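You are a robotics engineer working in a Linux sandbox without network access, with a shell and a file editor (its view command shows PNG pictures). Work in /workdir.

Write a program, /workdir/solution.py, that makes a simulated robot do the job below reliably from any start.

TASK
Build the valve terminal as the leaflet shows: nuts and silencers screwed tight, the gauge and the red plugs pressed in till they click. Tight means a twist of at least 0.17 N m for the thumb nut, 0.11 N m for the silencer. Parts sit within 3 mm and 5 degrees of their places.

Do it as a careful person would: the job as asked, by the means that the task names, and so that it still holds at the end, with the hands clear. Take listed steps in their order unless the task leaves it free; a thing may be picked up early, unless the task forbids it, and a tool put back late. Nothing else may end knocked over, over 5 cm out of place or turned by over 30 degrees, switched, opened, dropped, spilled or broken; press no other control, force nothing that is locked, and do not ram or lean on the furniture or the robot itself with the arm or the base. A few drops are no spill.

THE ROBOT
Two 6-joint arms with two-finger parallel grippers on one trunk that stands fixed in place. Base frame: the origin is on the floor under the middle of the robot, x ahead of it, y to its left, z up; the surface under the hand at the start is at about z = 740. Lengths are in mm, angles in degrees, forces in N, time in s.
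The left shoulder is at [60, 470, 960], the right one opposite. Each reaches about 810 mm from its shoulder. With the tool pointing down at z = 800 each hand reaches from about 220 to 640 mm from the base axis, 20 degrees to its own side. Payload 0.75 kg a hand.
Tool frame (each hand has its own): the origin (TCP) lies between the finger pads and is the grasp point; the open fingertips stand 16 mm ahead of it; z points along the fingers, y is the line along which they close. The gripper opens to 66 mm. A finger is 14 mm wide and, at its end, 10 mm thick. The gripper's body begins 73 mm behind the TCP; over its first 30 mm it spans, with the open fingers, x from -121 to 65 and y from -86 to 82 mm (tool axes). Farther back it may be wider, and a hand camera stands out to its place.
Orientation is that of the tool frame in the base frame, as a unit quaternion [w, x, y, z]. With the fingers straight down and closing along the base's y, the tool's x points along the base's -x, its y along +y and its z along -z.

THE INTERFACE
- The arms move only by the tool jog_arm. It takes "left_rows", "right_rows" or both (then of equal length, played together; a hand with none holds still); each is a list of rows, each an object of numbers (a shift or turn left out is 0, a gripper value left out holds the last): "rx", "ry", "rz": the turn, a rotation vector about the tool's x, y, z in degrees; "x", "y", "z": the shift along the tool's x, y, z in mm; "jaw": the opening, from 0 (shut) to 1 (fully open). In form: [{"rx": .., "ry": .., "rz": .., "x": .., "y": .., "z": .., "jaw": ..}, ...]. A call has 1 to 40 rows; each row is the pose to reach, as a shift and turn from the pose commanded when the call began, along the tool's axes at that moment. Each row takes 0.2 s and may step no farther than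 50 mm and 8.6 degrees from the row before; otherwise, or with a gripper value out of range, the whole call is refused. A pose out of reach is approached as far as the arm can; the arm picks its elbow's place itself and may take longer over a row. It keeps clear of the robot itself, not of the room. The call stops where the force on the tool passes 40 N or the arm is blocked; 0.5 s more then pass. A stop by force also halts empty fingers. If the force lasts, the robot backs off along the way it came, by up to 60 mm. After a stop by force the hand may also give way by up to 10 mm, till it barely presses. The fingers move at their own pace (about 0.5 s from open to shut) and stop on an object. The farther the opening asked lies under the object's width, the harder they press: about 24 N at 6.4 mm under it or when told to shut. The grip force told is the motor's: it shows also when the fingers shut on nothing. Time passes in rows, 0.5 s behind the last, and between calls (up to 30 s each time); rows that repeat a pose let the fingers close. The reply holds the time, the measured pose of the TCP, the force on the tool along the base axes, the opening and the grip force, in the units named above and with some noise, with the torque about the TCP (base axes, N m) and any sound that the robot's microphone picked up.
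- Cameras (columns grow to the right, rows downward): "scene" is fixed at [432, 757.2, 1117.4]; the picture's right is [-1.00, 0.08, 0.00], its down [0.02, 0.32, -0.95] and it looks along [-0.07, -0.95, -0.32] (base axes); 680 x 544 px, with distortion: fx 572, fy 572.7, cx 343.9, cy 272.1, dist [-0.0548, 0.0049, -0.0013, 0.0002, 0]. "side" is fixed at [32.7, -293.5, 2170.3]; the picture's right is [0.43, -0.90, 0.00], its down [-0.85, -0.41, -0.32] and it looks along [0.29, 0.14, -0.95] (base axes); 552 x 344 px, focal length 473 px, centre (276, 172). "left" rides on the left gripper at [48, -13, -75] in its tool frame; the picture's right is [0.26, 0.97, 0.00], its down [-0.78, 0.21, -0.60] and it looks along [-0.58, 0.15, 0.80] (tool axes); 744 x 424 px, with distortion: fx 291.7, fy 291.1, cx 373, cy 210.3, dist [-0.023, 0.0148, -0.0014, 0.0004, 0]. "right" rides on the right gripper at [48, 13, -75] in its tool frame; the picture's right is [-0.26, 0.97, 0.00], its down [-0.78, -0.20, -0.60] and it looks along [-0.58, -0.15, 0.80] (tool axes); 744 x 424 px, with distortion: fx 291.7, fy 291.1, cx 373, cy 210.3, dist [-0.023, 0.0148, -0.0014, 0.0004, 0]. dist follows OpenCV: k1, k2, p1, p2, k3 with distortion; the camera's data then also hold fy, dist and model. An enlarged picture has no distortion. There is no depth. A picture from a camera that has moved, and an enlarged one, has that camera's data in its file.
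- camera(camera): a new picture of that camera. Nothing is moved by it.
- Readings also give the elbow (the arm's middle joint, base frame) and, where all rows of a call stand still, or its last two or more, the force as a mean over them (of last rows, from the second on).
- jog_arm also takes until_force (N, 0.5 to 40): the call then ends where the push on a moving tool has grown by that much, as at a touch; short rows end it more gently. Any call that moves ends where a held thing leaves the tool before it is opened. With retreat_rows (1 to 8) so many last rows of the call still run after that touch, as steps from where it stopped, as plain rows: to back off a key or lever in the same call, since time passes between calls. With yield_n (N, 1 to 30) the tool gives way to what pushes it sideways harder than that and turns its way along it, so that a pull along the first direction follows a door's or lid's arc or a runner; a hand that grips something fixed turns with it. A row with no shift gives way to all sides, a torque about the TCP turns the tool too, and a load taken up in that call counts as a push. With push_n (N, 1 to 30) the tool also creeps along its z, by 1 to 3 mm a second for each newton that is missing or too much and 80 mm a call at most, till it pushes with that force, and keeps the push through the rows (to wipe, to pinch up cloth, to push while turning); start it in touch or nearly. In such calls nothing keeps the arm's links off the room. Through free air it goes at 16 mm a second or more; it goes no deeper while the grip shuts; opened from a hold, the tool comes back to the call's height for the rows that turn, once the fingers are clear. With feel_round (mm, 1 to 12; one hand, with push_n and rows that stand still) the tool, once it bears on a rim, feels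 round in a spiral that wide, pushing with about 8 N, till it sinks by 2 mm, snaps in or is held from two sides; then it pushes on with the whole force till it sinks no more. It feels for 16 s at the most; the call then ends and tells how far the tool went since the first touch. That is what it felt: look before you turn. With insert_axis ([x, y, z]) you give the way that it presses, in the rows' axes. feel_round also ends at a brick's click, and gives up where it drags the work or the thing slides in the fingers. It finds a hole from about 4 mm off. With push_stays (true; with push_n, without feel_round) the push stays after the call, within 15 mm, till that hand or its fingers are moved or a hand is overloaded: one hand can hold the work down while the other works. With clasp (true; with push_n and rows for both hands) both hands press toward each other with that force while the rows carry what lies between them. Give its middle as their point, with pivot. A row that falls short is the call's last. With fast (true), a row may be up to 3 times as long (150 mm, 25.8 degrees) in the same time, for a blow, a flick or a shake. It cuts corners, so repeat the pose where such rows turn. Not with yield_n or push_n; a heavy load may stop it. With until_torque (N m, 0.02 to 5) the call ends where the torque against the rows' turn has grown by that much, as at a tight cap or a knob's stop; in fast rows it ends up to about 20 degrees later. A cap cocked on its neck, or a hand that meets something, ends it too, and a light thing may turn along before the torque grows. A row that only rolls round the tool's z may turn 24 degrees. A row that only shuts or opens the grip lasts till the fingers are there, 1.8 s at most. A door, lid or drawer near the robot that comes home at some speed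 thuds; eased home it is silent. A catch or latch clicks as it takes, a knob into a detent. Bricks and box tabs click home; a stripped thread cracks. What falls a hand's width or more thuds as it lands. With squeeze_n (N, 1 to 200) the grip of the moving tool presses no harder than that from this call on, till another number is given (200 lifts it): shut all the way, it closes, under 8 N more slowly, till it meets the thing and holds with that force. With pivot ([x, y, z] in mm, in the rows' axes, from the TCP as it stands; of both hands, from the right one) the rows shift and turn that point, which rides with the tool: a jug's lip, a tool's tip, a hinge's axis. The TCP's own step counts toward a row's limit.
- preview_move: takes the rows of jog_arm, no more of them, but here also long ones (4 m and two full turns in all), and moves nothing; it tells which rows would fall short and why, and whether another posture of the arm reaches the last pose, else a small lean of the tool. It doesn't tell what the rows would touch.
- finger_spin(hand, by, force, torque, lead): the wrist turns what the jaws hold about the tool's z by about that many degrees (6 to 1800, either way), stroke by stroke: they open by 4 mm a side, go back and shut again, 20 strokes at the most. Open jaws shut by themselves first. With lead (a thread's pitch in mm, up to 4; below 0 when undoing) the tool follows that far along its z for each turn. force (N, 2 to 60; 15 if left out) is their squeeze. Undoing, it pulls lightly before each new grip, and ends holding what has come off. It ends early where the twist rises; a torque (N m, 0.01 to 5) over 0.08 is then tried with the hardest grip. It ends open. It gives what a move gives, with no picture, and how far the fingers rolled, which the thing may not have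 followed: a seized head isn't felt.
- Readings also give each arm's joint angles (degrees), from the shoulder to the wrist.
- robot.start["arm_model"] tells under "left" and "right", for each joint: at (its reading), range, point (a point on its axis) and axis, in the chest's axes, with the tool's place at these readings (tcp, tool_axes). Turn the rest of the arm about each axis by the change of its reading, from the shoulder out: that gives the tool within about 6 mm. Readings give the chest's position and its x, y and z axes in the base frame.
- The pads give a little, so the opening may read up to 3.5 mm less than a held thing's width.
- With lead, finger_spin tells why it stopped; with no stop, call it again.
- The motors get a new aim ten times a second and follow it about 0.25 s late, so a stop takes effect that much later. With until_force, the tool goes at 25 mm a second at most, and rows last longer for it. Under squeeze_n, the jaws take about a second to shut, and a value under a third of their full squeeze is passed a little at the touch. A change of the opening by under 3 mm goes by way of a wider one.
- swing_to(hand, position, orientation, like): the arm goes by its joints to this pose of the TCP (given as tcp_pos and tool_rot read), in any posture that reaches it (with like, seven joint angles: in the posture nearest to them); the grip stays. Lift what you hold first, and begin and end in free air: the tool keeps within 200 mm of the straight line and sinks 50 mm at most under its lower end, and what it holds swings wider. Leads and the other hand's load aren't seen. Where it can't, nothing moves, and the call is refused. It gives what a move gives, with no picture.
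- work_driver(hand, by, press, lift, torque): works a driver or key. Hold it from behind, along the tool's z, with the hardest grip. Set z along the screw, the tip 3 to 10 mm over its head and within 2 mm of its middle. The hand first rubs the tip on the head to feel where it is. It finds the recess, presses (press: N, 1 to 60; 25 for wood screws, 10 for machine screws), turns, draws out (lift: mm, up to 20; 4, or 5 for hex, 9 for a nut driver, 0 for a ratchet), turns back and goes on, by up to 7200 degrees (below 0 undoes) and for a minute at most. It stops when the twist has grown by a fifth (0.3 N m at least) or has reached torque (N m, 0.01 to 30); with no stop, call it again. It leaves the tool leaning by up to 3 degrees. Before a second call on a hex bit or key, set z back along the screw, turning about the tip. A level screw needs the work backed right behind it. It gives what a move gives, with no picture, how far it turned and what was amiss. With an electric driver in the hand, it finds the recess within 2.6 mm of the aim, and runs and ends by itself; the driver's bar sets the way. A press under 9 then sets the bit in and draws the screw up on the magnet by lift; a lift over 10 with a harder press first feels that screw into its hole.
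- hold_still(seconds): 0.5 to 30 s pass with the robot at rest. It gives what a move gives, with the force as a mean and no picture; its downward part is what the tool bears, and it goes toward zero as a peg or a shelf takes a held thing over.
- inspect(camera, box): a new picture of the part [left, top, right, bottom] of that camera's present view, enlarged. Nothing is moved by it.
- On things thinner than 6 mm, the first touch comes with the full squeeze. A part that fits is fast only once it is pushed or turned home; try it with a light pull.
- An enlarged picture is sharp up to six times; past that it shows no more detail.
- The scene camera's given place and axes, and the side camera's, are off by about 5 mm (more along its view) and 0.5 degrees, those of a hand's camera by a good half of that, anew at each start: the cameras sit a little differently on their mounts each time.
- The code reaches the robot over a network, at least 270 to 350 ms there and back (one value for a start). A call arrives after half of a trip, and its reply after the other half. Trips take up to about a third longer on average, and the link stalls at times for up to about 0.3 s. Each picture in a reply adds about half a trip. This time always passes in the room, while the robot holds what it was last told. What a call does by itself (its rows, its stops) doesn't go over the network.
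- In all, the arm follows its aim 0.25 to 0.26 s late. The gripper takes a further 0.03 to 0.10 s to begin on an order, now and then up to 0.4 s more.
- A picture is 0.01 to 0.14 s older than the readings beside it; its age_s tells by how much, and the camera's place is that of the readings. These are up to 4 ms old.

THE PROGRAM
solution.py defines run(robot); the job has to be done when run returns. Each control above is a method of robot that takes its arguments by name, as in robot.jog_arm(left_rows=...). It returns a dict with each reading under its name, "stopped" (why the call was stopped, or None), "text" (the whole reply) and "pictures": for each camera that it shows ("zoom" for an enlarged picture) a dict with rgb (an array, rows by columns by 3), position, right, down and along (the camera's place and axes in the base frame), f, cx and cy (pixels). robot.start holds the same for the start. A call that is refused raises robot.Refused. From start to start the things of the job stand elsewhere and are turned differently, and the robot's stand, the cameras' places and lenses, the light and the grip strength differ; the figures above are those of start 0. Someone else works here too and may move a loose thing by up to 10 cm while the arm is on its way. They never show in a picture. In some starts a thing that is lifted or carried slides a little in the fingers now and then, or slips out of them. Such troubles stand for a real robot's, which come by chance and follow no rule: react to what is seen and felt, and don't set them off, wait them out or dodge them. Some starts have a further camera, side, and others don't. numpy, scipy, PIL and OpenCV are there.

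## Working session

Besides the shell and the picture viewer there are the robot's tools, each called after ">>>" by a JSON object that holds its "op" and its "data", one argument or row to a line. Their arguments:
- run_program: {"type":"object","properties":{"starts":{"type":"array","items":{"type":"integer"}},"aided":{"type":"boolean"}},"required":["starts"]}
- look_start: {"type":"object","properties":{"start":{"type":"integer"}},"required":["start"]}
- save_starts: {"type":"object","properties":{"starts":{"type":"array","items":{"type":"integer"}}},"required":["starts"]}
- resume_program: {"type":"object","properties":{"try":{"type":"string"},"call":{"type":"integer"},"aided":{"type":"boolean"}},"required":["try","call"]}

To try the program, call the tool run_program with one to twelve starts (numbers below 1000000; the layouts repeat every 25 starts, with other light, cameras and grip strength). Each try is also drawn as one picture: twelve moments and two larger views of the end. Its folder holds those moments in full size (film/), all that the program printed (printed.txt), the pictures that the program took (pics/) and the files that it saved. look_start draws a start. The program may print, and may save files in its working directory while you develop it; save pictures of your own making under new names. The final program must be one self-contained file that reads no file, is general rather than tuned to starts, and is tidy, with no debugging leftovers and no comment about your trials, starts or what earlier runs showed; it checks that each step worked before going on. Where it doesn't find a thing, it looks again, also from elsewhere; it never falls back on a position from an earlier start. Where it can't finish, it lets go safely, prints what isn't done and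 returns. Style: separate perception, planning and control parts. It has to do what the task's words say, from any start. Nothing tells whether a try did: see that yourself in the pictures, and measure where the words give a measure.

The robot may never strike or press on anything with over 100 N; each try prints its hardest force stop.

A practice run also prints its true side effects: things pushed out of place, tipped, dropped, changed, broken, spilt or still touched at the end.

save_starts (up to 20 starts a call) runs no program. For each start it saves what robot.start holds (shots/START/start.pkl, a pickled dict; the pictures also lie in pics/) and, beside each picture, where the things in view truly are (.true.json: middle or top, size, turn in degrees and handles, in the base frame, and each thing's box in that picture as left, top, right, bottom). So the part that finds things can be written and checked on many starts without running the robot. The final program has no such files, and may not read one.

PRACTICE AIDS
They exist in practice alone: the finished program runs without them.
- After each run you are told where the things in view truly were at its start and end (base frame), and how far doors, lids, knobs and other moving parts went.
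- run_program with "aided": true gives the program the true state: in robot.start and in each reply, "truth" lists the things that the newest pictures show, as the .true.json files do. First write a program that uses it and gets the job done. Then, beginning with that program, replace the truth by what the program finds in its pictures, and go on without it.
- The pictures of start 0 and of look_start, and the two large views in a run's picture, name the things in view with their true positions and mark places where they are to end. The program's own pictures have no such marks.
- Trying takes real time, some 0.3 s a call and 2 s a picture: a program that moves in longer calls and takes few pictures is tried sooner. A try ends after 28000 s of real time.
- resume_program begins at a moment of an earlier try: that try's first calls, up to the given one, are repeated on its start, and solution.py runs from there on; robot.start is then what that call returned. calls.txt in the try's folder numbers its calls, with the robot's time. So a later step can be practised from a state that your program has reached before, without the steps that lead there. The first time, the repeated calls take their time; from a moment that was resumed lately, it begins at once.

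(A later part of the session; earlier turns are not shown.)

```bash
cd /workdir && ls && wc -l src/* && cat mk && cat exp/dev.py
```

```text
__pycache__
exp
mk
mont
pics
py
runs
shots
solution.py
src
src_old
start0
tmp
tools_m.py
  234 src/10_geometry.py
  144 src/20_parts.py
   73 src/25_robot.py
  243 src/30_fit.py
  211 src/35_detect.py
  125 src/42_calibration.py
   59 src/44_world.py
  114 src/46_eye.py
  237 src/50_plan.py
  189 src/60_arm.py
 1629 total
#!/bin/bash
# mk exp/x1.py ... : builds a development solution.py
cd /workdir; cat src/[1-6]*.py exp/dev.py "$@" > solution.py; python3 -m py_compile solution.py


# ---- development only ----
import pickle, time, traceback
np.set_printoptions(precision=2, suppress=True, linewidth=200)
NOTES = []
CLOCK = [0, 0.0]
def note(*a):
    import io
    s = io.StringIO(); print('[%d %.0f]' % tuple(CLOCK), *[round(x, 2) if isinstance(x, float) else x for x in a], file=s); NOTES.append(s.getvalue())
def pack(reply):
    r = dict(reply)
    if r.get('pictures'):
        r['pictures'] = {k: {**{a: b for a, b in p.items() if a != 'rgb'}, 'png': cv2.imencode('.png', np.ascontiguousarray(p['rgb'][:, :, ::-1]))[1]} for k, p in r['pictures'].items()}
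    return r
def unpack(reply):
    r = dict(reply)
    if r.get('pictures'):
        r['pictures'] = {k: {**p, 'rgb': cv2.imdecode(p['png'], 1)[:, :, ::-1]} for k, p in r['pictures'].items()}
    return r
class EndOfLog(BaseException): pass
class Recorder:
    """Logs calls; the first `upto` calls are answered from an old log."""
    def __init__(s, robot, old=None, upto=0):
        s.robot, s.old, s.upto = robot, old, upto
        s.start = unpack(old[0][2]) if old else robot.start
        s.Refused = robot.Refused if robot else ValueError
        s.log = [('start', {}, pack(s.start))]
    def __getattr__(s, name):
        def call(**kw):
            n = len(s.log); CLOCK[0] = n
            if n <= s.upto:
                if n >= len(s.old): raise EndOfLog()
                if s.old[n][0] != name: note('REPLAY DIFFERS', n, name, s.old[n][0]); raise EndOfLog()
                s.log.append(s.old[n]); r = s.old[n][2]
                if isinstance(r, str): raise s.Refused(r)
                r = unpack(r)
            else:
                if s.robot is None: raise EndOfLog()
                try: r = getattr(s.robot, name)(**kw)
                except s.Refused as e:
                    s.log.append((name, kw, str(e))); note('REFUSED', name, e); raise
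                s.log.append((name, kw, pack(r)))
            if 'time' in r: CLOCK[1] = r['time']
            extra = [l for l in r.get('text', '').split('\n') if l and not l.startswith(('time', 'left_', 'right_', 'chest', 'left joints allow', 'right joints allow', 'truth'))]
            if extra and name not in ('camera', 'inspect'): note('TEXT', name, ' | '.join(extra)[:400])
            return r
        return call
REPLAY = None
def dev_run(robot, job):
    old, upto = (pickle.load(open('/workdir/runs/%s/log.pkl' % REPLAY[0], 'rb')), REPLAY[1]) if REPLAY else (None, 0)
    rec = Recorder(robot, old, upto)
    try: job(rec)
    except EndOfLog: pass
    except Exception: note(traceback.format_exc()); print(traceback.format_exc()[-600:])
    finally:
        if robot is not None:
            pickle.dump(rec.log, open('log.pkl', 'wb')); open('notes.txt', 'w').write(''.join(NOTES))
    return rec
```

```bash
cd /workdir && cat src/10_geometry.py src/20_parts.py
```

```text
import functools
import itertools
from dataclasses import dataclass

import cv2
import numpy as np
from scipy.ndimage import maximum_filter1d, uniform_filter1d
from scipy.optimize import nnls
from scipy.spatial.transform import Rotation


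# ======================================================================================
# Geometry: poses are 4 x 4 matrices; lengths in mm, angles in degrees
# ======================================================================================

X, Y, Z = np.eye(3)


def turn(vector):
    """Rotation matrix of a rotation vector in degrees."""
    return cv2.Rodrigues(np.radians(np.asarray(vector, float)))[0]


def turn_vector(rotation):
    return np.degrees(Rotation.from_matrix(rotation).as_rotvec())


def about(axis, angles):
    """Rotation matrices about a unit axis, one for each angle."""
    angles = np.radians(angles)[..., None, None]
    return (np.cos(angles) * np.eye(3) + np.sin(angles) * np.cross(np.eye(3), axis)
            + (1 - np.cos(angles)) * np.outer(axis, axis))


def pose(position=(0, 0, 0), rotation=np.eye(3)):
    result = np.zeros(np.broadcast_shapes(np.shape(position)[:-1], rotation.shape[:-2]) + (4, 4))
    result[..., :3, :3], result[..., :3, 3], result[..., 3, 3] = rotation, position, 1
    return result


def turned(axis, angles):
    return pose(rotation=about(axis, angles))


def yawed(angles):
    return turned(Z, angles)


def inverse(frame):
    back = frame[:3, :3].T
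    return pose(-back @ frame[:3, 3], back)


def apply(frames, points):
    """Points given in a frame, or in each of a stack of frames, as seen from outside."""
    points = np.asarray(points, float) @ np.swapaxes(frames[..., :3, :3], -1, -2)
    return points + (frames[:3, 3] if frames.ndim == 2 else frames[:, None, :3, 3])


def moved(frame, shift):
    return pose(shift) @ frame


def raised(frame, height):
    return moved(frame, np.multiply.outer(height, Z))


def twist_pose(twist):
    """Pose of six numbers: a shift and a rotation vector."""
    return pose(twist[:3], turn(twist[3:]))


def pose_twist(frame):
    return np.r_[frame[:3, 3], turn_vector(frame[:3, :3])]


def adjoint(frame):
    """Turns a small twist in `frame` into the same motion in the frame that it is given in."""
    result = np.kron(np.eye(2), frame[:3, :3])
    result[:3, 3:] = np.radians(np.cross(frame[:3, 3], frame[:3, :3].T).T)
    return result


def spread(*deviations):
    return np.diag(np.square(deviations))


def unit(vector):
    return vector / np.maximum(np.linalg.norm(vector, axis=-1, keepdims=True), 1e-9)


def angle_between(a, b):
    return float(np.degrees(np.arccos(np.clip(unit(a) @ unit(b), -1, 1))))


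def heading(vector):
    return float(np.degrees(np.arctan2(vector[1], vector[0])))


def wrap(angle):
    return (angle + 180.0) % 360.0 - 180.0


def turn_between(a, b):
    """The smallest turn that brings direction a onto direction b, as a rotation matrix."""
    axis = np.cross(a, b)
    return turn(angle_between(a, b) * (unit(axis) if np.linalg.norm(axis) > 1e-9 else Y))


def grid(*lines):
    """All combinations of the values, one to a row."""
    return np.stack(np.meshgrid(*lines, indexing="ij"), -1).reshape(-1, len(lines)).astype(float)


def span(reach, step):
    return np.arange(-round(reach / step), round(reach / step) + 1) * step


@dataclass
class Solid:
    """A convex piece between two parallel polygons whose corners run anticlockwise about z."""
    bottom: np.ndarray
    top: np.ndarray
    colour: tuple
    painted: bool = False


def rectangle(x, y, z):
    return np.array([[x[0], y[0], z], [x[1], y[0], z], [x[1], y[1], z], [x[0], y[1], z]], float)


def circle(radius, z, at=(0, 0), corners=24):
    angles = np.arange(corners) * 2 * np.pi / corners
    radius = radius * 2 / (1 + np.cos(np.pi / corners))
    return np.c_[at[0] + radius * np.cos(angles), at[1] + radius * np.sin(angles), np.full(corners, z)]


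def block(x, y, z, colour):
    return Solid(rectangle(x, y, z[0]), rectangle(x, y, z[1]), colour)


def rod(radius, z, colour, at=(0, 0), top_radius=None, corners=24):
    return Solid(circle(radius, z[0], at, corners), circle(top_radius or radius, z[1], at, corners), colour)


def paint(outline, colour):
    """A flat mark, such as a gasket or the mouth of a hole, on a level face."""
    return Solid(outline - 0.02 * Z, outline + 0.05 * Z, colour, painted=True)


class Shape:
    """A union of convex solids that casts rays and lists its visible edges."""

    def __init__(self, solids):
        self.solids = solids
        most = max(len(solid.top) for solid in solids) + 2
        planes, ends, sides, owners = [], [], [], []
        for index, solid in enumerate(solids):
            low, high = solid.bottom, solid.top
            count = len(low)
            this, after = np.arange(count), (np.arange(count) + 1) % count
            normals = np.r_[unit(np.cross(low[after] - low, high - low)), [-Z, Z]]
            faces = np.c_[normals, -np.sum(normals * np.r_[low, low[:1], high[:1]], axis=1)]
            planes.append(faces[np.minimum(np.arange(most), count + 1)])
            lid = np.full(count, count + 1)
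            groups = [(high, high[after], lid if solid.painted else this, lid)]
            if not solid.painted:
                groups += [(low, low[after], this, lid - 1), (low[after], high[after], this, after)]
            for start, end, first, second in groups:
                ends.append(np.stack([start, end], 1))
                sides.append(np.stack([faces[first], faces[second]], 1))
                owners.append(np.full(count, index))
        self.planes = np.array(planes)
        self.edge_ends, self.edge_sides, self.edge_owner = map(np.concatenate, (ends, sides, owners))
        bend = np.sum(self.edge_sides[:, 0, :3] * self.edge_sides[:, 1, :3], axis=1)
        self.edge_sharp = (bend < 0.5) | (bend > 0.99999)
        corners = [np.r_[solid.bottom, solid.top] for solid in solids]
        self.corners = np.concatenate(corners)
        self.centres = np.array([points.mean(0) for points in corners])
        self.radii = np.array([np.linalg.norm(points - points.mean(0), axis=1).max() for points in corners])
        self.colours = np.array([solid.colour for solid in solids], float)
        self.middle = (self.corners.min(0) + self.corners.max(0)) / 2
        self.radius = float(np.linalg.norm(self.corners - self.middle, axis=1).max())

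    def cast(self, origin, rays):
        """For each ray: the multiple of it at which it first hits, the solid hit and the normal there."""
        depth = np.full(len(rays), np.inf)
        solid = np.full(len(rays), -1)
        normal = np.zeros((len(rays), 3))
        towards = self.centres - origin
        ahead = unit(rays) @ towards.T
        ray, piece = np.nonzero((np.sum(towards ** 2, 1) - ahead ** 2 < self.radii ** 2) & (ahead > -self.radii))
        if len(ray) == 0:
            return depth, solid, normal
        height = (self.planes[..., :3] @ origin + self.planes[..., 3])[piece]
        slope = np.einsum("nfk,nk->nf", self.planes[piece, :, :3], rays[ray])
        slope[slope == 0] = 1e-12
        crossing = -height / slope
        entries = np.where(slope < 0, crossing, -np.inf)
        face = entries.argmax(1)
        enter = entries[np.arange(len(face)), face]
        hit = np.nonzero((enter < np.where(slope > 0, crossing, np.inf).min(1)) & (enter > 0))[0]
        hit = hit[np.argsort(-enter[hit])]
        depth[ray[hit]] = enter[hit]
        solid[ray[hit]] = piece[hit]
        normal[ray[hit]] = self.planes[piece[hit], face[hit], :3]
        return depth, solid, normal

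    def facing_edges(self, eye):
        """Indices of the outline and of the sharp edges that face the eye."""
        facing = self.edge_sides[..., :3] @ eye + self.edge_sides[..., 3] > 0
        return np.nonzero((facing[:, 0] != facing[:, 1]) | (facing.all(1) & self.edge_sharp))[0]


def skin(solids, step):
    """The solids' corners and points all over their faces, about `step` apart."""
    def between(first, last):
        return np.linspace(first, last, int(np.linalg.norm(last - first, axis=-1).max() * 2 / step) + 2).reshape(-1, 3)

    points = [np.r_[solid.bottom, solid.top] for solid in solids if len(solid.top) == 4]
    corners = sum(map(len, points))
    for solid in solids:
        count = int(np.linalg.norm(solid.bottom - np.roll(solid.bottom, 1, axis=0), axis=1).max() * 2 / step) + 2
        bottom, top = (np.linspace(ring, np.roll(ring, 1, axis=0), count).reshape(-1, 3)
                       for ring in (solid.bottom, solid.top))
        points += [between(bottom, top), between(bottom, bottom.mean(0)), between(top, top.mean(0))]
    points = np.concatenate(points)
    return points[np.union1d(np.arange(corners), np.unique(np.round(points / step), axis=0, return_index=True)[1])]


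@dataclass
class Body:
    shape: Shape
    frame: np.ndarray


# ======================================================================================
# The things of the job. A part's origin is the middle of its foot; z is up when it stands.
# The station's origin lies on the manifold's top face under the middle valve, with the ports toward -x.
# ======================================================================================

TABLE_TOP = 740.0
MANIFOLD_HEIGHT = 36.0
VALVE_PLACES = (56.0, 28.0, 0.0, -28.0, -56.0)
PORTS = (-47.0, -71.0)
PORT_TOP = 10.0
PIN_TOP = 7.5
STUDS = ((-10.0, 90.0), (-10.0, -90.0))
STUD_TOP = 53.5
EXHAUSTS = ((12.0, -140.0), (-66.0, -140.0))
GAUGE_PORT = (-27.0, -180.0)
DIAL_HEIGHT, ARC_RADIUS, ARC_ANGLE = 34.8, 13.0, 13.5
MAT_X, MAT_Y = (-130.0, 550.0), (-800.0, 360.0)

MAT, ALUMINIUM, STEEL, GREY = (98, 125, 112), (200, 200, 198), (150, 150, 140), (162, 167, 169)
DARK, BLACK, WHITE, HOLE = (68, 69, 71), (48, 48, 49), (216, 216, 214), (85, 85, 80)
BLUE, GREEN, ORANGE, RED = (64, 126, 196), (70, 152, 90), (208, 98, 66), (188, 48, 52)
BRASS, OLIVE, BRONZE, YELLOW = (164, 139, 68), (88, 102, 52), (158, 116, 68), (210, 165, 40)


def manifold_shape():
    solids = [block((-84, 34), (-204, 110), (-30, 0), ALUMINIUM),
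              block((-90, 42), (-233, 139), (-MANIFOLD_HEIGHT, -30), DARK)]
    for y in VALVE_PLACES:
        solids.append(paint(rectangle((-26, 26), (y - 10.5, y + 10.5), 0), DARK))
        solids += [paint(circle(2.2, 0.05, (x, y), 12), STEEL) for x in (2, -4, -10)]
        solids += [rod(2, (0, PIN_TOP), HOLE, (x, y), 1.2, 12) for x in (-19, 12)]
        for x in PORTS:
            solids += [rod(6.8, (0, 8), ALUMINIUM, (x, y), corners=16), rod(7.2, (8, PORT_TOP), BLUE, (x, y)),
                       paint(circle(3.3, PORT_TOP, (x, y), 16), HOLE)]
    solids += [rod(3, (0, STUD_TOP), STEEL, at, corners=16) for at in STUDS]
    solids += [paint(circle(5.2, 0, at), HOLE) for at in EXHAUSTS]
    return Shape(solids + [paint(circle(4.4, 0, GAUGE_PORT), HOLE)])


def leaflet_shape():
    """A board that leans back along x, cut into level strips."""
    rims = [rectangle((x - 96, x - 92), (-210, 210), x * 265 / 188) for x in np.linspace(0, 188, 20)]
    return Shape([Solid(low, high, WHITE) for low, high in zip(rims, rims[1:])])


def valve_shape(colour):
    return Shape([block((3.8, 27), (-10.7, 10.7), (30, 45.3), colour), block((-27, 27), (-11, 11), (0, 30), GREY),
                  block((-27.6, -27), (-10, 10), (3, 25.7), BLACK), paint(circle(2, 45.3, (20.7, 0), 12), YELLOW)])


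MANIFOLD = manifold_shape()
BENCH = Shape([block(MAT_X, MAT_Y, (-MANIFOLD_HEIGHT - 20, -MANIFOLD_HEIGHT), MAT),
               block((-32, 142), (-407, -289), (-MANIFOLD_HEIGHT, -20), GREY)])
LEAFLET = leaflet_shape()


@dataclass
class Pinch:
    """Where the pads may meet a part: the line along which they close, a point on it and the width there."""
    axis: np.ndarray
    point: tuple
    width: float


@dataclass(eq=False)
class Kind:
    """A sort of part. Its shape's first solid has the colour that gives it away.

    `ups` are its own directions that may point up when it rests, and `alike` is the turn about z
    after which it fits its seat just the same (0 for any turn)."""
    name: str
    shape: Shape
    ups: tuple
    pinches: tuple
    alike: float
    is_round: bool = False

    def rests(self):
        """Its poses at rest on a level face, with its middle over the origin."""
        frames = [pose(rotation=turn_between(up, Z)) for up in self.ups]
        return [moved(frame, -np.r_[apply(frame, self.shape.middle)[:2], apply(frame, self.shape.corners)[:, 2].min()])
                for frame in frames]


BLOCK_PINCHES = (*(Pinch(Y, (x, 0, 22), 22) for x in (0, -15, 15)), Pinch(X, (0, 0, 22), 54))


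def valve_kind(name, colour):
    return Kind(name, valve_shape(colour), (Z, Y, -Y, X, -X, np.array([0.445, 0, -0.895])),
                BLOCK_PINCHES, 360)


BLUE_VALVE = valve_kind("blue valve", BLUE)
GREEN_VALVE = valve_kind("green valve", GREEN)
ORANGE_VALVE = valve_kind("orange valve", ORANGE)
BLANK = Kind("blanking block",
             Shape([block((-27, 27), (-11, 11), (0, 30), BLACK), block((8.2, 24.2), (-8.1, 8.1), (30, 33.4), WHITE)]),
             (Z, Y, -Y, X, -X, np.array([0.096, 0, -0.995])), BLOCK_PINCHES, 360)
BAR = Kind("clamp bar",
           Shape([block((-8, 8), (-102, 102), (0, 10), BRASS)]
                 + [paint(circle(3.7, 10, (0, y)), (70, 55, 25)) for y in (90, -90)]),
           (Z, X), (Pinch(X, (0, 0, 6.2), 16), Pinch(Z, (0, 0, 5), 10)), 180)
NUT = Kind("thumb nut",
           Shape([rod(12.2, (4, 18.3), BLACK), rod(9.4, (0, 4), BLACK),
                  paint(circle(3.3, 18.3, corners=16), (8, 8, 8))]),
           (Z, X, -Z), (Pinch(Y, (0, 0, 12), 24.4), Pinch(Z, (0, 0, 9.2), 18.3)), 0, True)
SILENCER = Kind("silencer",
                Shape([rod(8.5, (22.5, 43.2), BRONZE, top_radius=6.3), rod(9.8, (7.6, 22.5), OLIVE),
                       rod(4.9, (0, 7.6), OLIVE), rod(6.3, (43.2, 45), BRONZE, top_radius=4.7)]),
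                (Z, X), (Pinch(Y, (0, 0, 17), 19.6), Pinch(Z, (0, 0, 22.5), 45)), 0, True)
GAUGE = Kind("gauge",
             Shape([rod(17.9, (17, DIAL_HEIGHT), BLACK, corners=32), rod(3.7, (0, 8), OLIVE), rod(6.4, (8, 17), OLIVE),
                    paint(circle(15.9, DIAL_HEIGHT, corners=32), WHITE)]),
             (Z, X, -Z), (Pinch(Y, (0, 0, 26), 35.8), Pinch(Z, (0, 0, 17.4), 34.8)), 360, True)
PLUG = Kind("red plug",
            Shape([rod(6, (8.8, 25.6), RED), rod(2.8, (0, 8.8), RED), rod(6, (25.6, 27), RED, top_radius=4.7)]),
            (Z, X, -Z), (Pinch(Y, (0, 0, 19), 12), Pinch(Z, (0, 0, 13.5), 27)), 0, True)
KINDS = (BLUE_VALVE, GREEN_VALVE, ORANGE_VALVE, BAR, BLANK, GAUGE, SILENCER, PLUG, NUT)


@dataclass(eq=False)
class Step:
    """One part of the leaflet: its seat in the station, how far above it the part enters, and how it is fixed."""
    kind: Kind
    where: str
    seat: np.ndarray
    entry: float
    fixing: str
    twist: float = 0.0


STEPS = (
    [Step(kind, f"on place {index + 1}", pose((0, VALVE_PLACES[index], 0)), PIN_TOP, "set")
     for kind, index in ((BLUE_VALVE, 0), (GREEN_VALVE, 1), (BLUE_VALVE, 3), (ORANGE_VALVE, 4), (BLANK, 2))]
    + [Step(BAR, "over the studs", pose((STUDS[0][0], 0, 30)), STUD_TOP - 30, "set")]
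    + [Step(NUT, f"on the {side} stud", pose((*at, 40)), STUD_TOP - 40, "screw", 0.17)
       for side, at in zip(("left", "right"), STUDS)]
    + [Step(SILENCER, f"in the {side} exhaust", pose((*at, -7)), 7, "screw", 0.11)
       for side, at in zip(("far", "near"), EXHAUSTS)]
    + [Step(GAUGE, "in its port", pose((*GAUGE_PORT, -8)), 8, "press")]
    + [Step(PLUG, f"in the {side} port of the blanked place", pose((x, 0, 1.2)), PORT_TOP - 1.2, "press")
       for side, x in zip(("far", "near"), PORTS)])
```

```bash
cd /workdir && cat src/25_robot.py src/30_fit.py
```

```text
# ======================================================================================
# The robot: the shape of a hand in the tool's frame, and the kinematics of an arm
# ======================================================================================

HANDS = ("left", "right")
FULL_OPENING = 66.0
FINGERTIP = 16.6
UPPER_ARM = (59.55, 300.0)
FOREARM = 300.0
WRIST_TO_TCP = 199.6

DECK = Shape([block((0, 170), (-700, 700), (TABLE_TOP, 835), BLACK)])
HOUSING = [block((-35, 35), (-80, 80), (-105, -73), BLACK), block((33, 65), (-26, 26), (-102, -72), BLACK),
           block((-121, -35), (-25, 25), (-145, -97), BLACK), block((-42, 42), (-42, 42), (-240, -105), BLACK)]


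def finger_solids(opening):
    """Both fingers, from their tips back to the housing."""
    sections = [(FINGERTIP, 5.2, 5.2, 0.4, 2.3), (-24, 17.4, 14.5, 3.5, 19), (-34, 25, 19, 5, 25), (-70, 31, 28, 7, 28)]
    solids = []
    for side in (np.eye(4), yawed(180)):
        rings = [apply(side, np.c_[[-wide, wide, narrow, -narrow], opening / 2 + np.repeat([inner, outer], 2), [z] * 4])
                 for z, wide, narrow, inner, outer in sections]
        solids += [Solid(back, front, BLACK) for front, back in itertools.pairwise(rings)]
    return solids


def hand_pose(position, yaw=0.0, tilt=0.0):
    """The tool pointing down with its camera toward the robot, then tilted to point ahead, then turned about z."""
    return pose(position, about(Z, yaw) @ about(Y, 180.0 - tilt))


class Linkage:
    """The nominal arm. Joints: waist, shoulder, elbow, forearm roll, wrist pitch, wrist roll."""

    def __init__(self, hand, start):
        model = start["arm_model"][hand]
        self.shoulder = np.array(model["point"][1]) + np.round(start["chest position"])
        self.sense = np.array([1, 1, 1, 1, 1, 1]) if hand == "right" else np.array([-1, 1, 1, -1, 1, -1])

    def _places(self, joints):
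        q = joints * self.sense
        upper = about(Z, q[0]) @ about(Y, q[1])
        elbow = self.shoulder + upper @ [UPPER_ARM[0], 0, UPPER_ARM[1]]
        fore = upper @ about(Y, q[2]) @ about(Z, q[3])
        wrist = elbow + FOREARM * fore[:, 2]
        tool = fore @ about(Y, q[4]) @ about(Z, q[5])
        return pose(elbow, upper), pose(wrist, fore), pose(wrist + WRIST_TO_TCP * tool[:, 2], tool)

    def forward(self, joints):
        return self._places(joints)[2]

    def twists(self, joints):
        """How one degree of each joint moves the tool: six columns of twists in the base frame."""
        elbow, wrist, tool = (frame[:3].T for frame in self._places(joints))
        axes = np.array([Z, elbow[1], elbow[1], wrist[2], wrist[1], tool[2]]) * self.sense[:, None]
        places = np.array([self.shoulder, self.shoulder, elbow[3], wrist[3], wrist[3], wrist[3]])
        return np.c_[np.radians(np.cross(places, axes)), axes].T

    def backward(self, tools, near=None):
        """Joint angles for poses of the tool, elbow up and wrist bent down; the arm stretches for those too far."""
        x, y, z = np.moveaxis(tools[..., :3, 3] - WRIST_TO_TCP * tools[..., :3, 2] - self.shoulder, -1, 0)
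        upper, offset = np.hypot(*UPPER_ARM), np.arctan2(*UPPER_ARM)
        bend = np.arccos(np.clip((x * x + y * y + z * z - upper ** 2 - FOREARM ** 2) / (2 * upper * FOREARM), -1, 1))
        lean = np.arctan2(np.hypot(x, y), z) - np.arctan2(FOREARM * np.sin(bend), upper + FOREARM * np.cos(bend))
        arm = np.degrees([np.arctan2(y, x), lean - offset, bend + offset])
        rest = about(Y, -arm[1] - arm[2]) @ about(Z, -arm[0]) @ tools[..., :3, :3]
        wrist = np.degrees([np.arctan2(rest[..., 1, 2], rest[..., 0, 2]), np.arccos(np.clip(rest[..., 2, 2], -1, 1)),
                            np.arctan2(rest[..., 2, 1], -rest[..., 2, 0])])
        joints = np.moveaxis(np.concatenate([arm, wrist]), 0, -1) * self.sense
        return joints if near is None else near + wrap(joints - near)


# ======================================================================================
# Perception: pictures, and fitting a shape's edges to them
# ======================================================================================

COLOUR_AXES = np.array([[1 / 3, 1 / 3, 1 / 3], [0.8, -0.8, 0], [-0.4, -0.4, 0.8]], np.float32)


class Picture:
    """A picture without distortion. `frame` is the camera's pose: x right, y down, z along."""

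    def __init__(self, data):
        self.f, self.centre = float(data["f"]), np.array([data["cx"], data["cy"]], float)
        rgb = np.ascontiguousarray(data["rgb"][..., :3])
        if data.get("dist") is not None:
            lens = np.array([[self.f, 0, data["cx"] - 0.5], [0, data["fy"], data["cy"] - 0.5], [0, 0, 1]])
            plain = np.array([[self.f, 0, data["cx"] - 0.5], [0, self.f, data["cy"] - 0.5], [0, 0, 1]])
            maps = cv2.initUndistortRectifyMap(lens, np.array(data["dist"]), None, plain, rgb.shape[1::-1], cv2.CV_32F)
            rgb = cv2.remap(rgb, *maps, cv2.INTER_CUBIC, borderMode=cv2.BORDER_REPLICATE)
        self.centre -= 0.5
        self.rgb = rgb
        self.size = np.array(rgb.shape[1::-1])
        axes = np.column_stack([data["right"], data["down"], data["along"]])
        self.frame = pose(data["position"], Rotation.from_matrix(axes).as_matrix())
        self._blurred = {}

    def mat_colour(self):
        """The colour in which the mat shows, or None when little of it does."""
        colours = self.rgb[::4, ::4].reshape(-1, 3).astype(float)
        red, green, blue = colours.T
        mat = colours[(green > 1.1 * red) & (green < 1.65 * red) & (green > 0.97 * blue) & (green > 60)]
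        return np.median(mat, axis=0) if len(mat) > 0.04 * len(colours) else None

    def balance(self, mat_colour):
        """Takes out the camera's brightness and colour cast."""
        rgb = self.rgb * (np.array(MAT) / mat_colour)
        glare = self.rgb.max(2) > 250
        rgb[glare] = rgb[glare].max(1, keepdims=True)
        self.rgb = np.clip(rgb.round(), 0, 255).astype(np.uint8)

    def project(self, points):
        """Pixels of points given in the camera's frame."""
        return points[..., :2] / np.maximum(points[..., 2:], 1e-3) * self.f + self.centre

    def rays(self, pixels):
        flat = (pixels - self.centre) / self.f
        return np.concatenate([flat, np.ones_like(flat[..., :1])], -1)

    def shows(self, pixels, margin=0.0):
        return np.all((pixels >= margin) & (pixels <= self.size - 1 - margin), axis=-1)

    def colours_at(self, pixels, blur):
        """Brightness and two colour differences at a two-dimensional array of pixels."""
        if blur not in self._blurred:
            self._blurred[blur] = cv2.GaussianBlur(self.rgb.astype(np.float32) @ COLOUR_AXES.T, (0, 0), blur)
        pixels = pixels.astype(np.float32)
        return cv2.remap(self._blurred[blur], pixels, None, cv2.INTER_LINEAR, borderMode=cv2.BORDER_REPLICATE)


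@dataclass
class Hits:
    depth: np.ndarray
    body: np.ndarray
    solid: np.ndarray
    normal: np.ndarray
    colour: np.ndarray


def cast_rays(bodies, rays):
    """What rays from the camera meet first; the bodies' frames are given in the camera's frame."""
    count = len(rays)
    hits = Hits(np.full(count, np.inf), np.full(count, -1), np.full(count, -1), np.zeros((count, 3)),
                np.zeros((count, 3)))
    for index, body in enumerate(bodies):
        rotation = body.frame[:3, :3]
        depth, solid, normal = body.shape.cast(-body.frame[:3, 3] @ rotation, rays @ rotation)
        nearer = depth < hits.depth
        hits.depth[nearer], hits.body[nearer], hits.solid[nearer] = depth[nearer], index, solid[nearer]
        hits.normal[nearer] = normal[nearer] @ rotation.T
        hits.colour[nearer] = body.shape.colours[solid[nearer]]
    return hits


def expected_colours(hits, up):
    """The colours that hits should show, and by how much the light may change their brightness."""
    level = np.clip(hits.normal @ up, 0, 1)
    colours = hits.colour @ COLOUR_AXES.T * (0.62 + 0.38 * level)[:, None]
    return colours, colours[:, 0] * (0.3 - 0.18 * level) + 4


@dataclass
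class EdgeSamples:
    """Points on a shape's visible edges, with the change of colour that is expected across each."""
    edge: np.ndarray
    share: np.ndarray
    points: np.ndarray
    pixels: np.ndarray
    normals: np.ndarray
    contrast: np.ndarray

    def pick(self, chosen):
        return EdgeSamples(*(values[chosen] for values in vars(self).values()))


def sample_edges(picture, body, others, up, step, guard):
    """Samples the body's edges, leaving out what is hidden or lies within `guard` pixels of a nearer thing."""
    shape = body.shape
    edges = shape.facing_edges(inverse(body.frame)[:3, 3])
    ends = apply(body.frame, shape.edge_ends[edges])
    lengths = np.linalg.norm(ends[:, 1] - ends[:, 0], axis=1) * picture.f / np.maximum(ends[..., 2].mean(1), 40)
    along = np.r_[0, np.cumsum(lengths)]
    marks = np.arange(step / 2, along[-1], step)
    which = np.searchsorted(along, marks) - 1
    share = (marks - along[which]) / lengths[which]
    direction = ends[which, 1] - ends[which, 0]
    seen = ends[which, 0] + share[:, None] * direction
    pixels = picture.project(seen)
    tangent = picture.project(seen + 0.1 * unit(direction)) - pixels
    normals = unit(tangent[:, ::-1] * [1, -1])
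    samples = EdgeSamples(edges[which], share, apply(inverse(body.frame), seen), pixels, normals, seen)
    samples = samples.pick((seen[:, 2] > 15) & picture.shows(pixels, 4))
    if len(samples.edge) > 1500:
        samples = samples.pick(np.linspace(0, len(samples.edge) - 1, 1500).astype(int))
    count, depth = len(samples.edge), samples.contrast[:, 2]
    offsets = np.array([-1.0, 1.0, 0.0, -guard, guard])[:, None, None]
    hits = cast_rays([body] + others, picture.rays((samples.pixels + offsets * samples.normals).reshape(-1, 2)))
    colours, doubt = expected_colours(hits, up)
    colours, doubt = colours.reshape(5, count, 3), doubt.reshape(5, count)
    owner, solid, near = hits.body.reshape(5, count), hits.solid.reshape(5, count), hits.depth.reshape(5, count)
    normal = hits.normal.reshape(5, count, 3)
    visible = (near[2] > depth - 0.4) & ((owner[:2] == 0) & (solid[:2] == shape.edge_owner[samples.edge])).any(0)
    visible &= ~((owner[3:] > 0) & (near[3:] < depth - 2 - 3 * guard * depth / picture.f)).any(0)
    contrast = colours[1] - colours[0]
    visible &= (np.abs(contrast).sum(1) > 6) | (np.sum(normal[0] * normal[1], 1) < 0.5)
    contrast[:, 0] = np.sign(contrast[:, 0]) * np.maximum(np.abs(contrast[:, 0]) - 0.8 * (doubt[0] + doubt[1]), 0)
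    contrast[(owner[:2] < 0).any(0)] = 0
    samples.contrast = contrast
    return samples.pick(visible)


def edge_response(picture, samples, pixels, pitch):
    """How strongly the picture shows each sample's edge at pixels (samples x places x 2), from 0 to 1."""
    across = samples.normals[:, None] * pitch
    change = picture.colours_at(pixels + across, 0.8 * pitch) - picture.colours_at(pixels - across, 0.8 * pitch)
    known = np.linalg.norm(samples.contrast, axis=1) > 10
    signed = np.einsum("npk,nk->np", change, unit(samples.contrast))
    strength = np.where(known[:, None], np.maximum(signed, 0), 0.6 * np.linalg.norm(change, axis=2))
    return strength / (strength + 12)


def find_edges(picture, samples, pitch, reach):
    """The three best edges across each sample: their offsets in pixels and their strengths."""
    offsets = np.arange(-reach - 1, reach + 2) * pitch
    response = edge_response(picture, samples, samples.pixels[:, None] + offsets[:, None] * samples.normals[:, None],
                             pitch)
    before, here, after = response[:, :-2], response[:, 1:-1], response[:, 2:]
    peaks = np.where((here > before) & (here >= after) & (here > 0.17), here, 0)
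    places = offsets[1:-1] + pitch * 0.5 * (before - after) / np.minimum(before - 2 * here + after, -1e-6)
    best = np.argsort(-peaks, axis=1)[:, :3]
    strengths = np.take_along_axis(peaks, best, 1)
    return np.where(strengths > 0, np.take_along_axis(places, best, 1), 1e3), strengths


def best_shift(picture, samples, pitch, reach):
    """The shift of all samples within the picture at which they meet the most edges."""
    samples = samples.pick(np.linspace(0, len(samples.edge) - 1, min(len(samples.edge), 250)).astype(int))
    line = np.arange(-int(reach / pitch), int(reach / pitch) + 1) * pitch
    shifts = np.stack(np.meshgrid(line, line), -1).reshape(-1, 2)
    scores = edge_response(picture, samples, samples.pixels[:, None] + shifts, pitch).mean(0)
    return shifts[np.argmax(scores * (1 - 0.15 * np.sum(shifts ** 2, 1) / reach ** 2))]


def pixel_jacobian(picture, frame, points, normals):
    """How far points move along their normals in the picture for a twist in the body's frame."""
    seen = apply(frame, points)
    pull = np.c_[normals, -np.sum(normals * seen[:, :2], 1) / seen[:, 2]] * (picture.f / seen[:, 2:])
    pull = pull @ frame[:3, :3]
    return np.c_[pull, np.radians(np.cross(points, pull))]


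@dataclass
class Fit:
    """A shape's pose in the camera's frame; `information` is what the pictures alone tell of its twist."""
    frame: np.ndarray
    information: np.ndarray
    support: float
    samples: int


def fit_shape(pictures, shape, guess, prior, others, up, slack):
    """Fits the shape to pictures taken from one place.

    `guess` is its pose in the camera's frame, `prior` the covariance of a twist about that pose, `others`
    are the bodies round it, and `slack` (mm) is how far to the side it is looked for."""
    frame, weight_of_prior = guess, np.linalg.inv(prior)
    distance = max(apply(guess, shape.middle)[2], 60)
    sharpest = max(picture.f for picture in pictures)
    coarse = np.clip(slack * sharpest / distance / 6, 1, max(1, min(shape.radius, 25) * sharpest / distance / 12))
    pitches = [2 ** level for level in range(int(round(np.log2(coarse))), -1, -1)]
    samples = sample_edges(pictures[0], Body(shape, frame), others, up, 3, 2)
    if len(samples.edge) > 10 and slack * pictures[0].f / distance > 4:
        pitch = max(1, int(pitches[0] * pictures[0].f / sharpest))
        shift = best_shift(pictures[0], samples, pitch, min(slack * pictures[0].f / distance, 25 * pitch))
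        frame = moved(frame, np.r_[shift, 0] * np.median(apply(frame, samples.points)[:, 2]) / pictures[0].f)
    information, support, count = np.zeros((6, 6)), 0.0, 0
    for pitch, reach in [(pitches[0], 6)] + [(pitch, 4) for pitch in pitches] + [(1, 3)]:
        found = []
        for picture in pictures:
            own = max(1, int(round(pitch * picture.f / sharpest)))
            samples = sample_edges(picture, Body(shape, frame), others, up, 3, 2 + own * reach / 2)
            if len(samples.edge):
                found.append((picture, samples, own, *find_edges(picture, samples, own, reach)))
        if not found:
            return Fit(guess, np.zeros((6, 6)), 0.0, 0)
        for tolerance in reach * np.array([0.6, 0.45, 0.35, 0.3]):
            information, pull, agreeing, count = np.zeros((6, 6)), np.zeros(6), 0.0, 0
            for picture, samples, own, offsets, strengths in found:
                now = np.sum((picture.project(apply(frame, samples.points)) - samples.pixels) * samples.normals, 1)
                misses = offsets - now[:, None]
                scale = np.maximum(tolerance * own, 0.12 * picture.f / distance)
                weights = strengths / (1 + (misses / scale) ** 2) ** 2
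                chosen = weights.argmax(1)[:, None]
                miss, weight = np.take_along_axis(misses, chosen, 1)[:, 0], np.take_along_axis(weights, chosen, 1)[:, 0]
                noise = 0.5 * own + 0.1 * picture.f / distance
                weight = weight * min(1.0, 60 / len(miss)) / noise ** 2
                jacobian = pixel_jacobian(picture, frame, samples.points, samples.normals)
                information += jacobian.T @ (jacobian * weight[:, None])
                pull += jacobian.T @ (miss * weight)
                clear = np.linalg.norm(samples.contrast, axis=1) > 10
                agreeing += np.sum(clear & (np.abs(miss) < 1.2 + 0.35 * picture.f / distance))
                count += int(clear.sum())
            away = pose_twist(inverse(guess) @ frame)
            frame = frame @ twist_pose(np.linalg.solve(information + weight_of_prior, pull - weight_of_prior @ away))
            support = agreeing / max(count, 1)
    return Fit(frame, information, float(support), count)


def dial_turn(picture, frame):
    """How far a fitted gauge must be turned about its axis to match the green arc on its dial."""
    ring = circle(ARC_RADIUS, DIAL_HEIGHT, corners=180)
    green = -picture.colours_at(picture.project(apply(frame, ring))[None], 1)[0, :, 1]
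    return heading(np.clip((green - np.median(green)) / np.ptp(green) - 0.25, 0, 0.25) @ ring) - ARC_ANGLE
```

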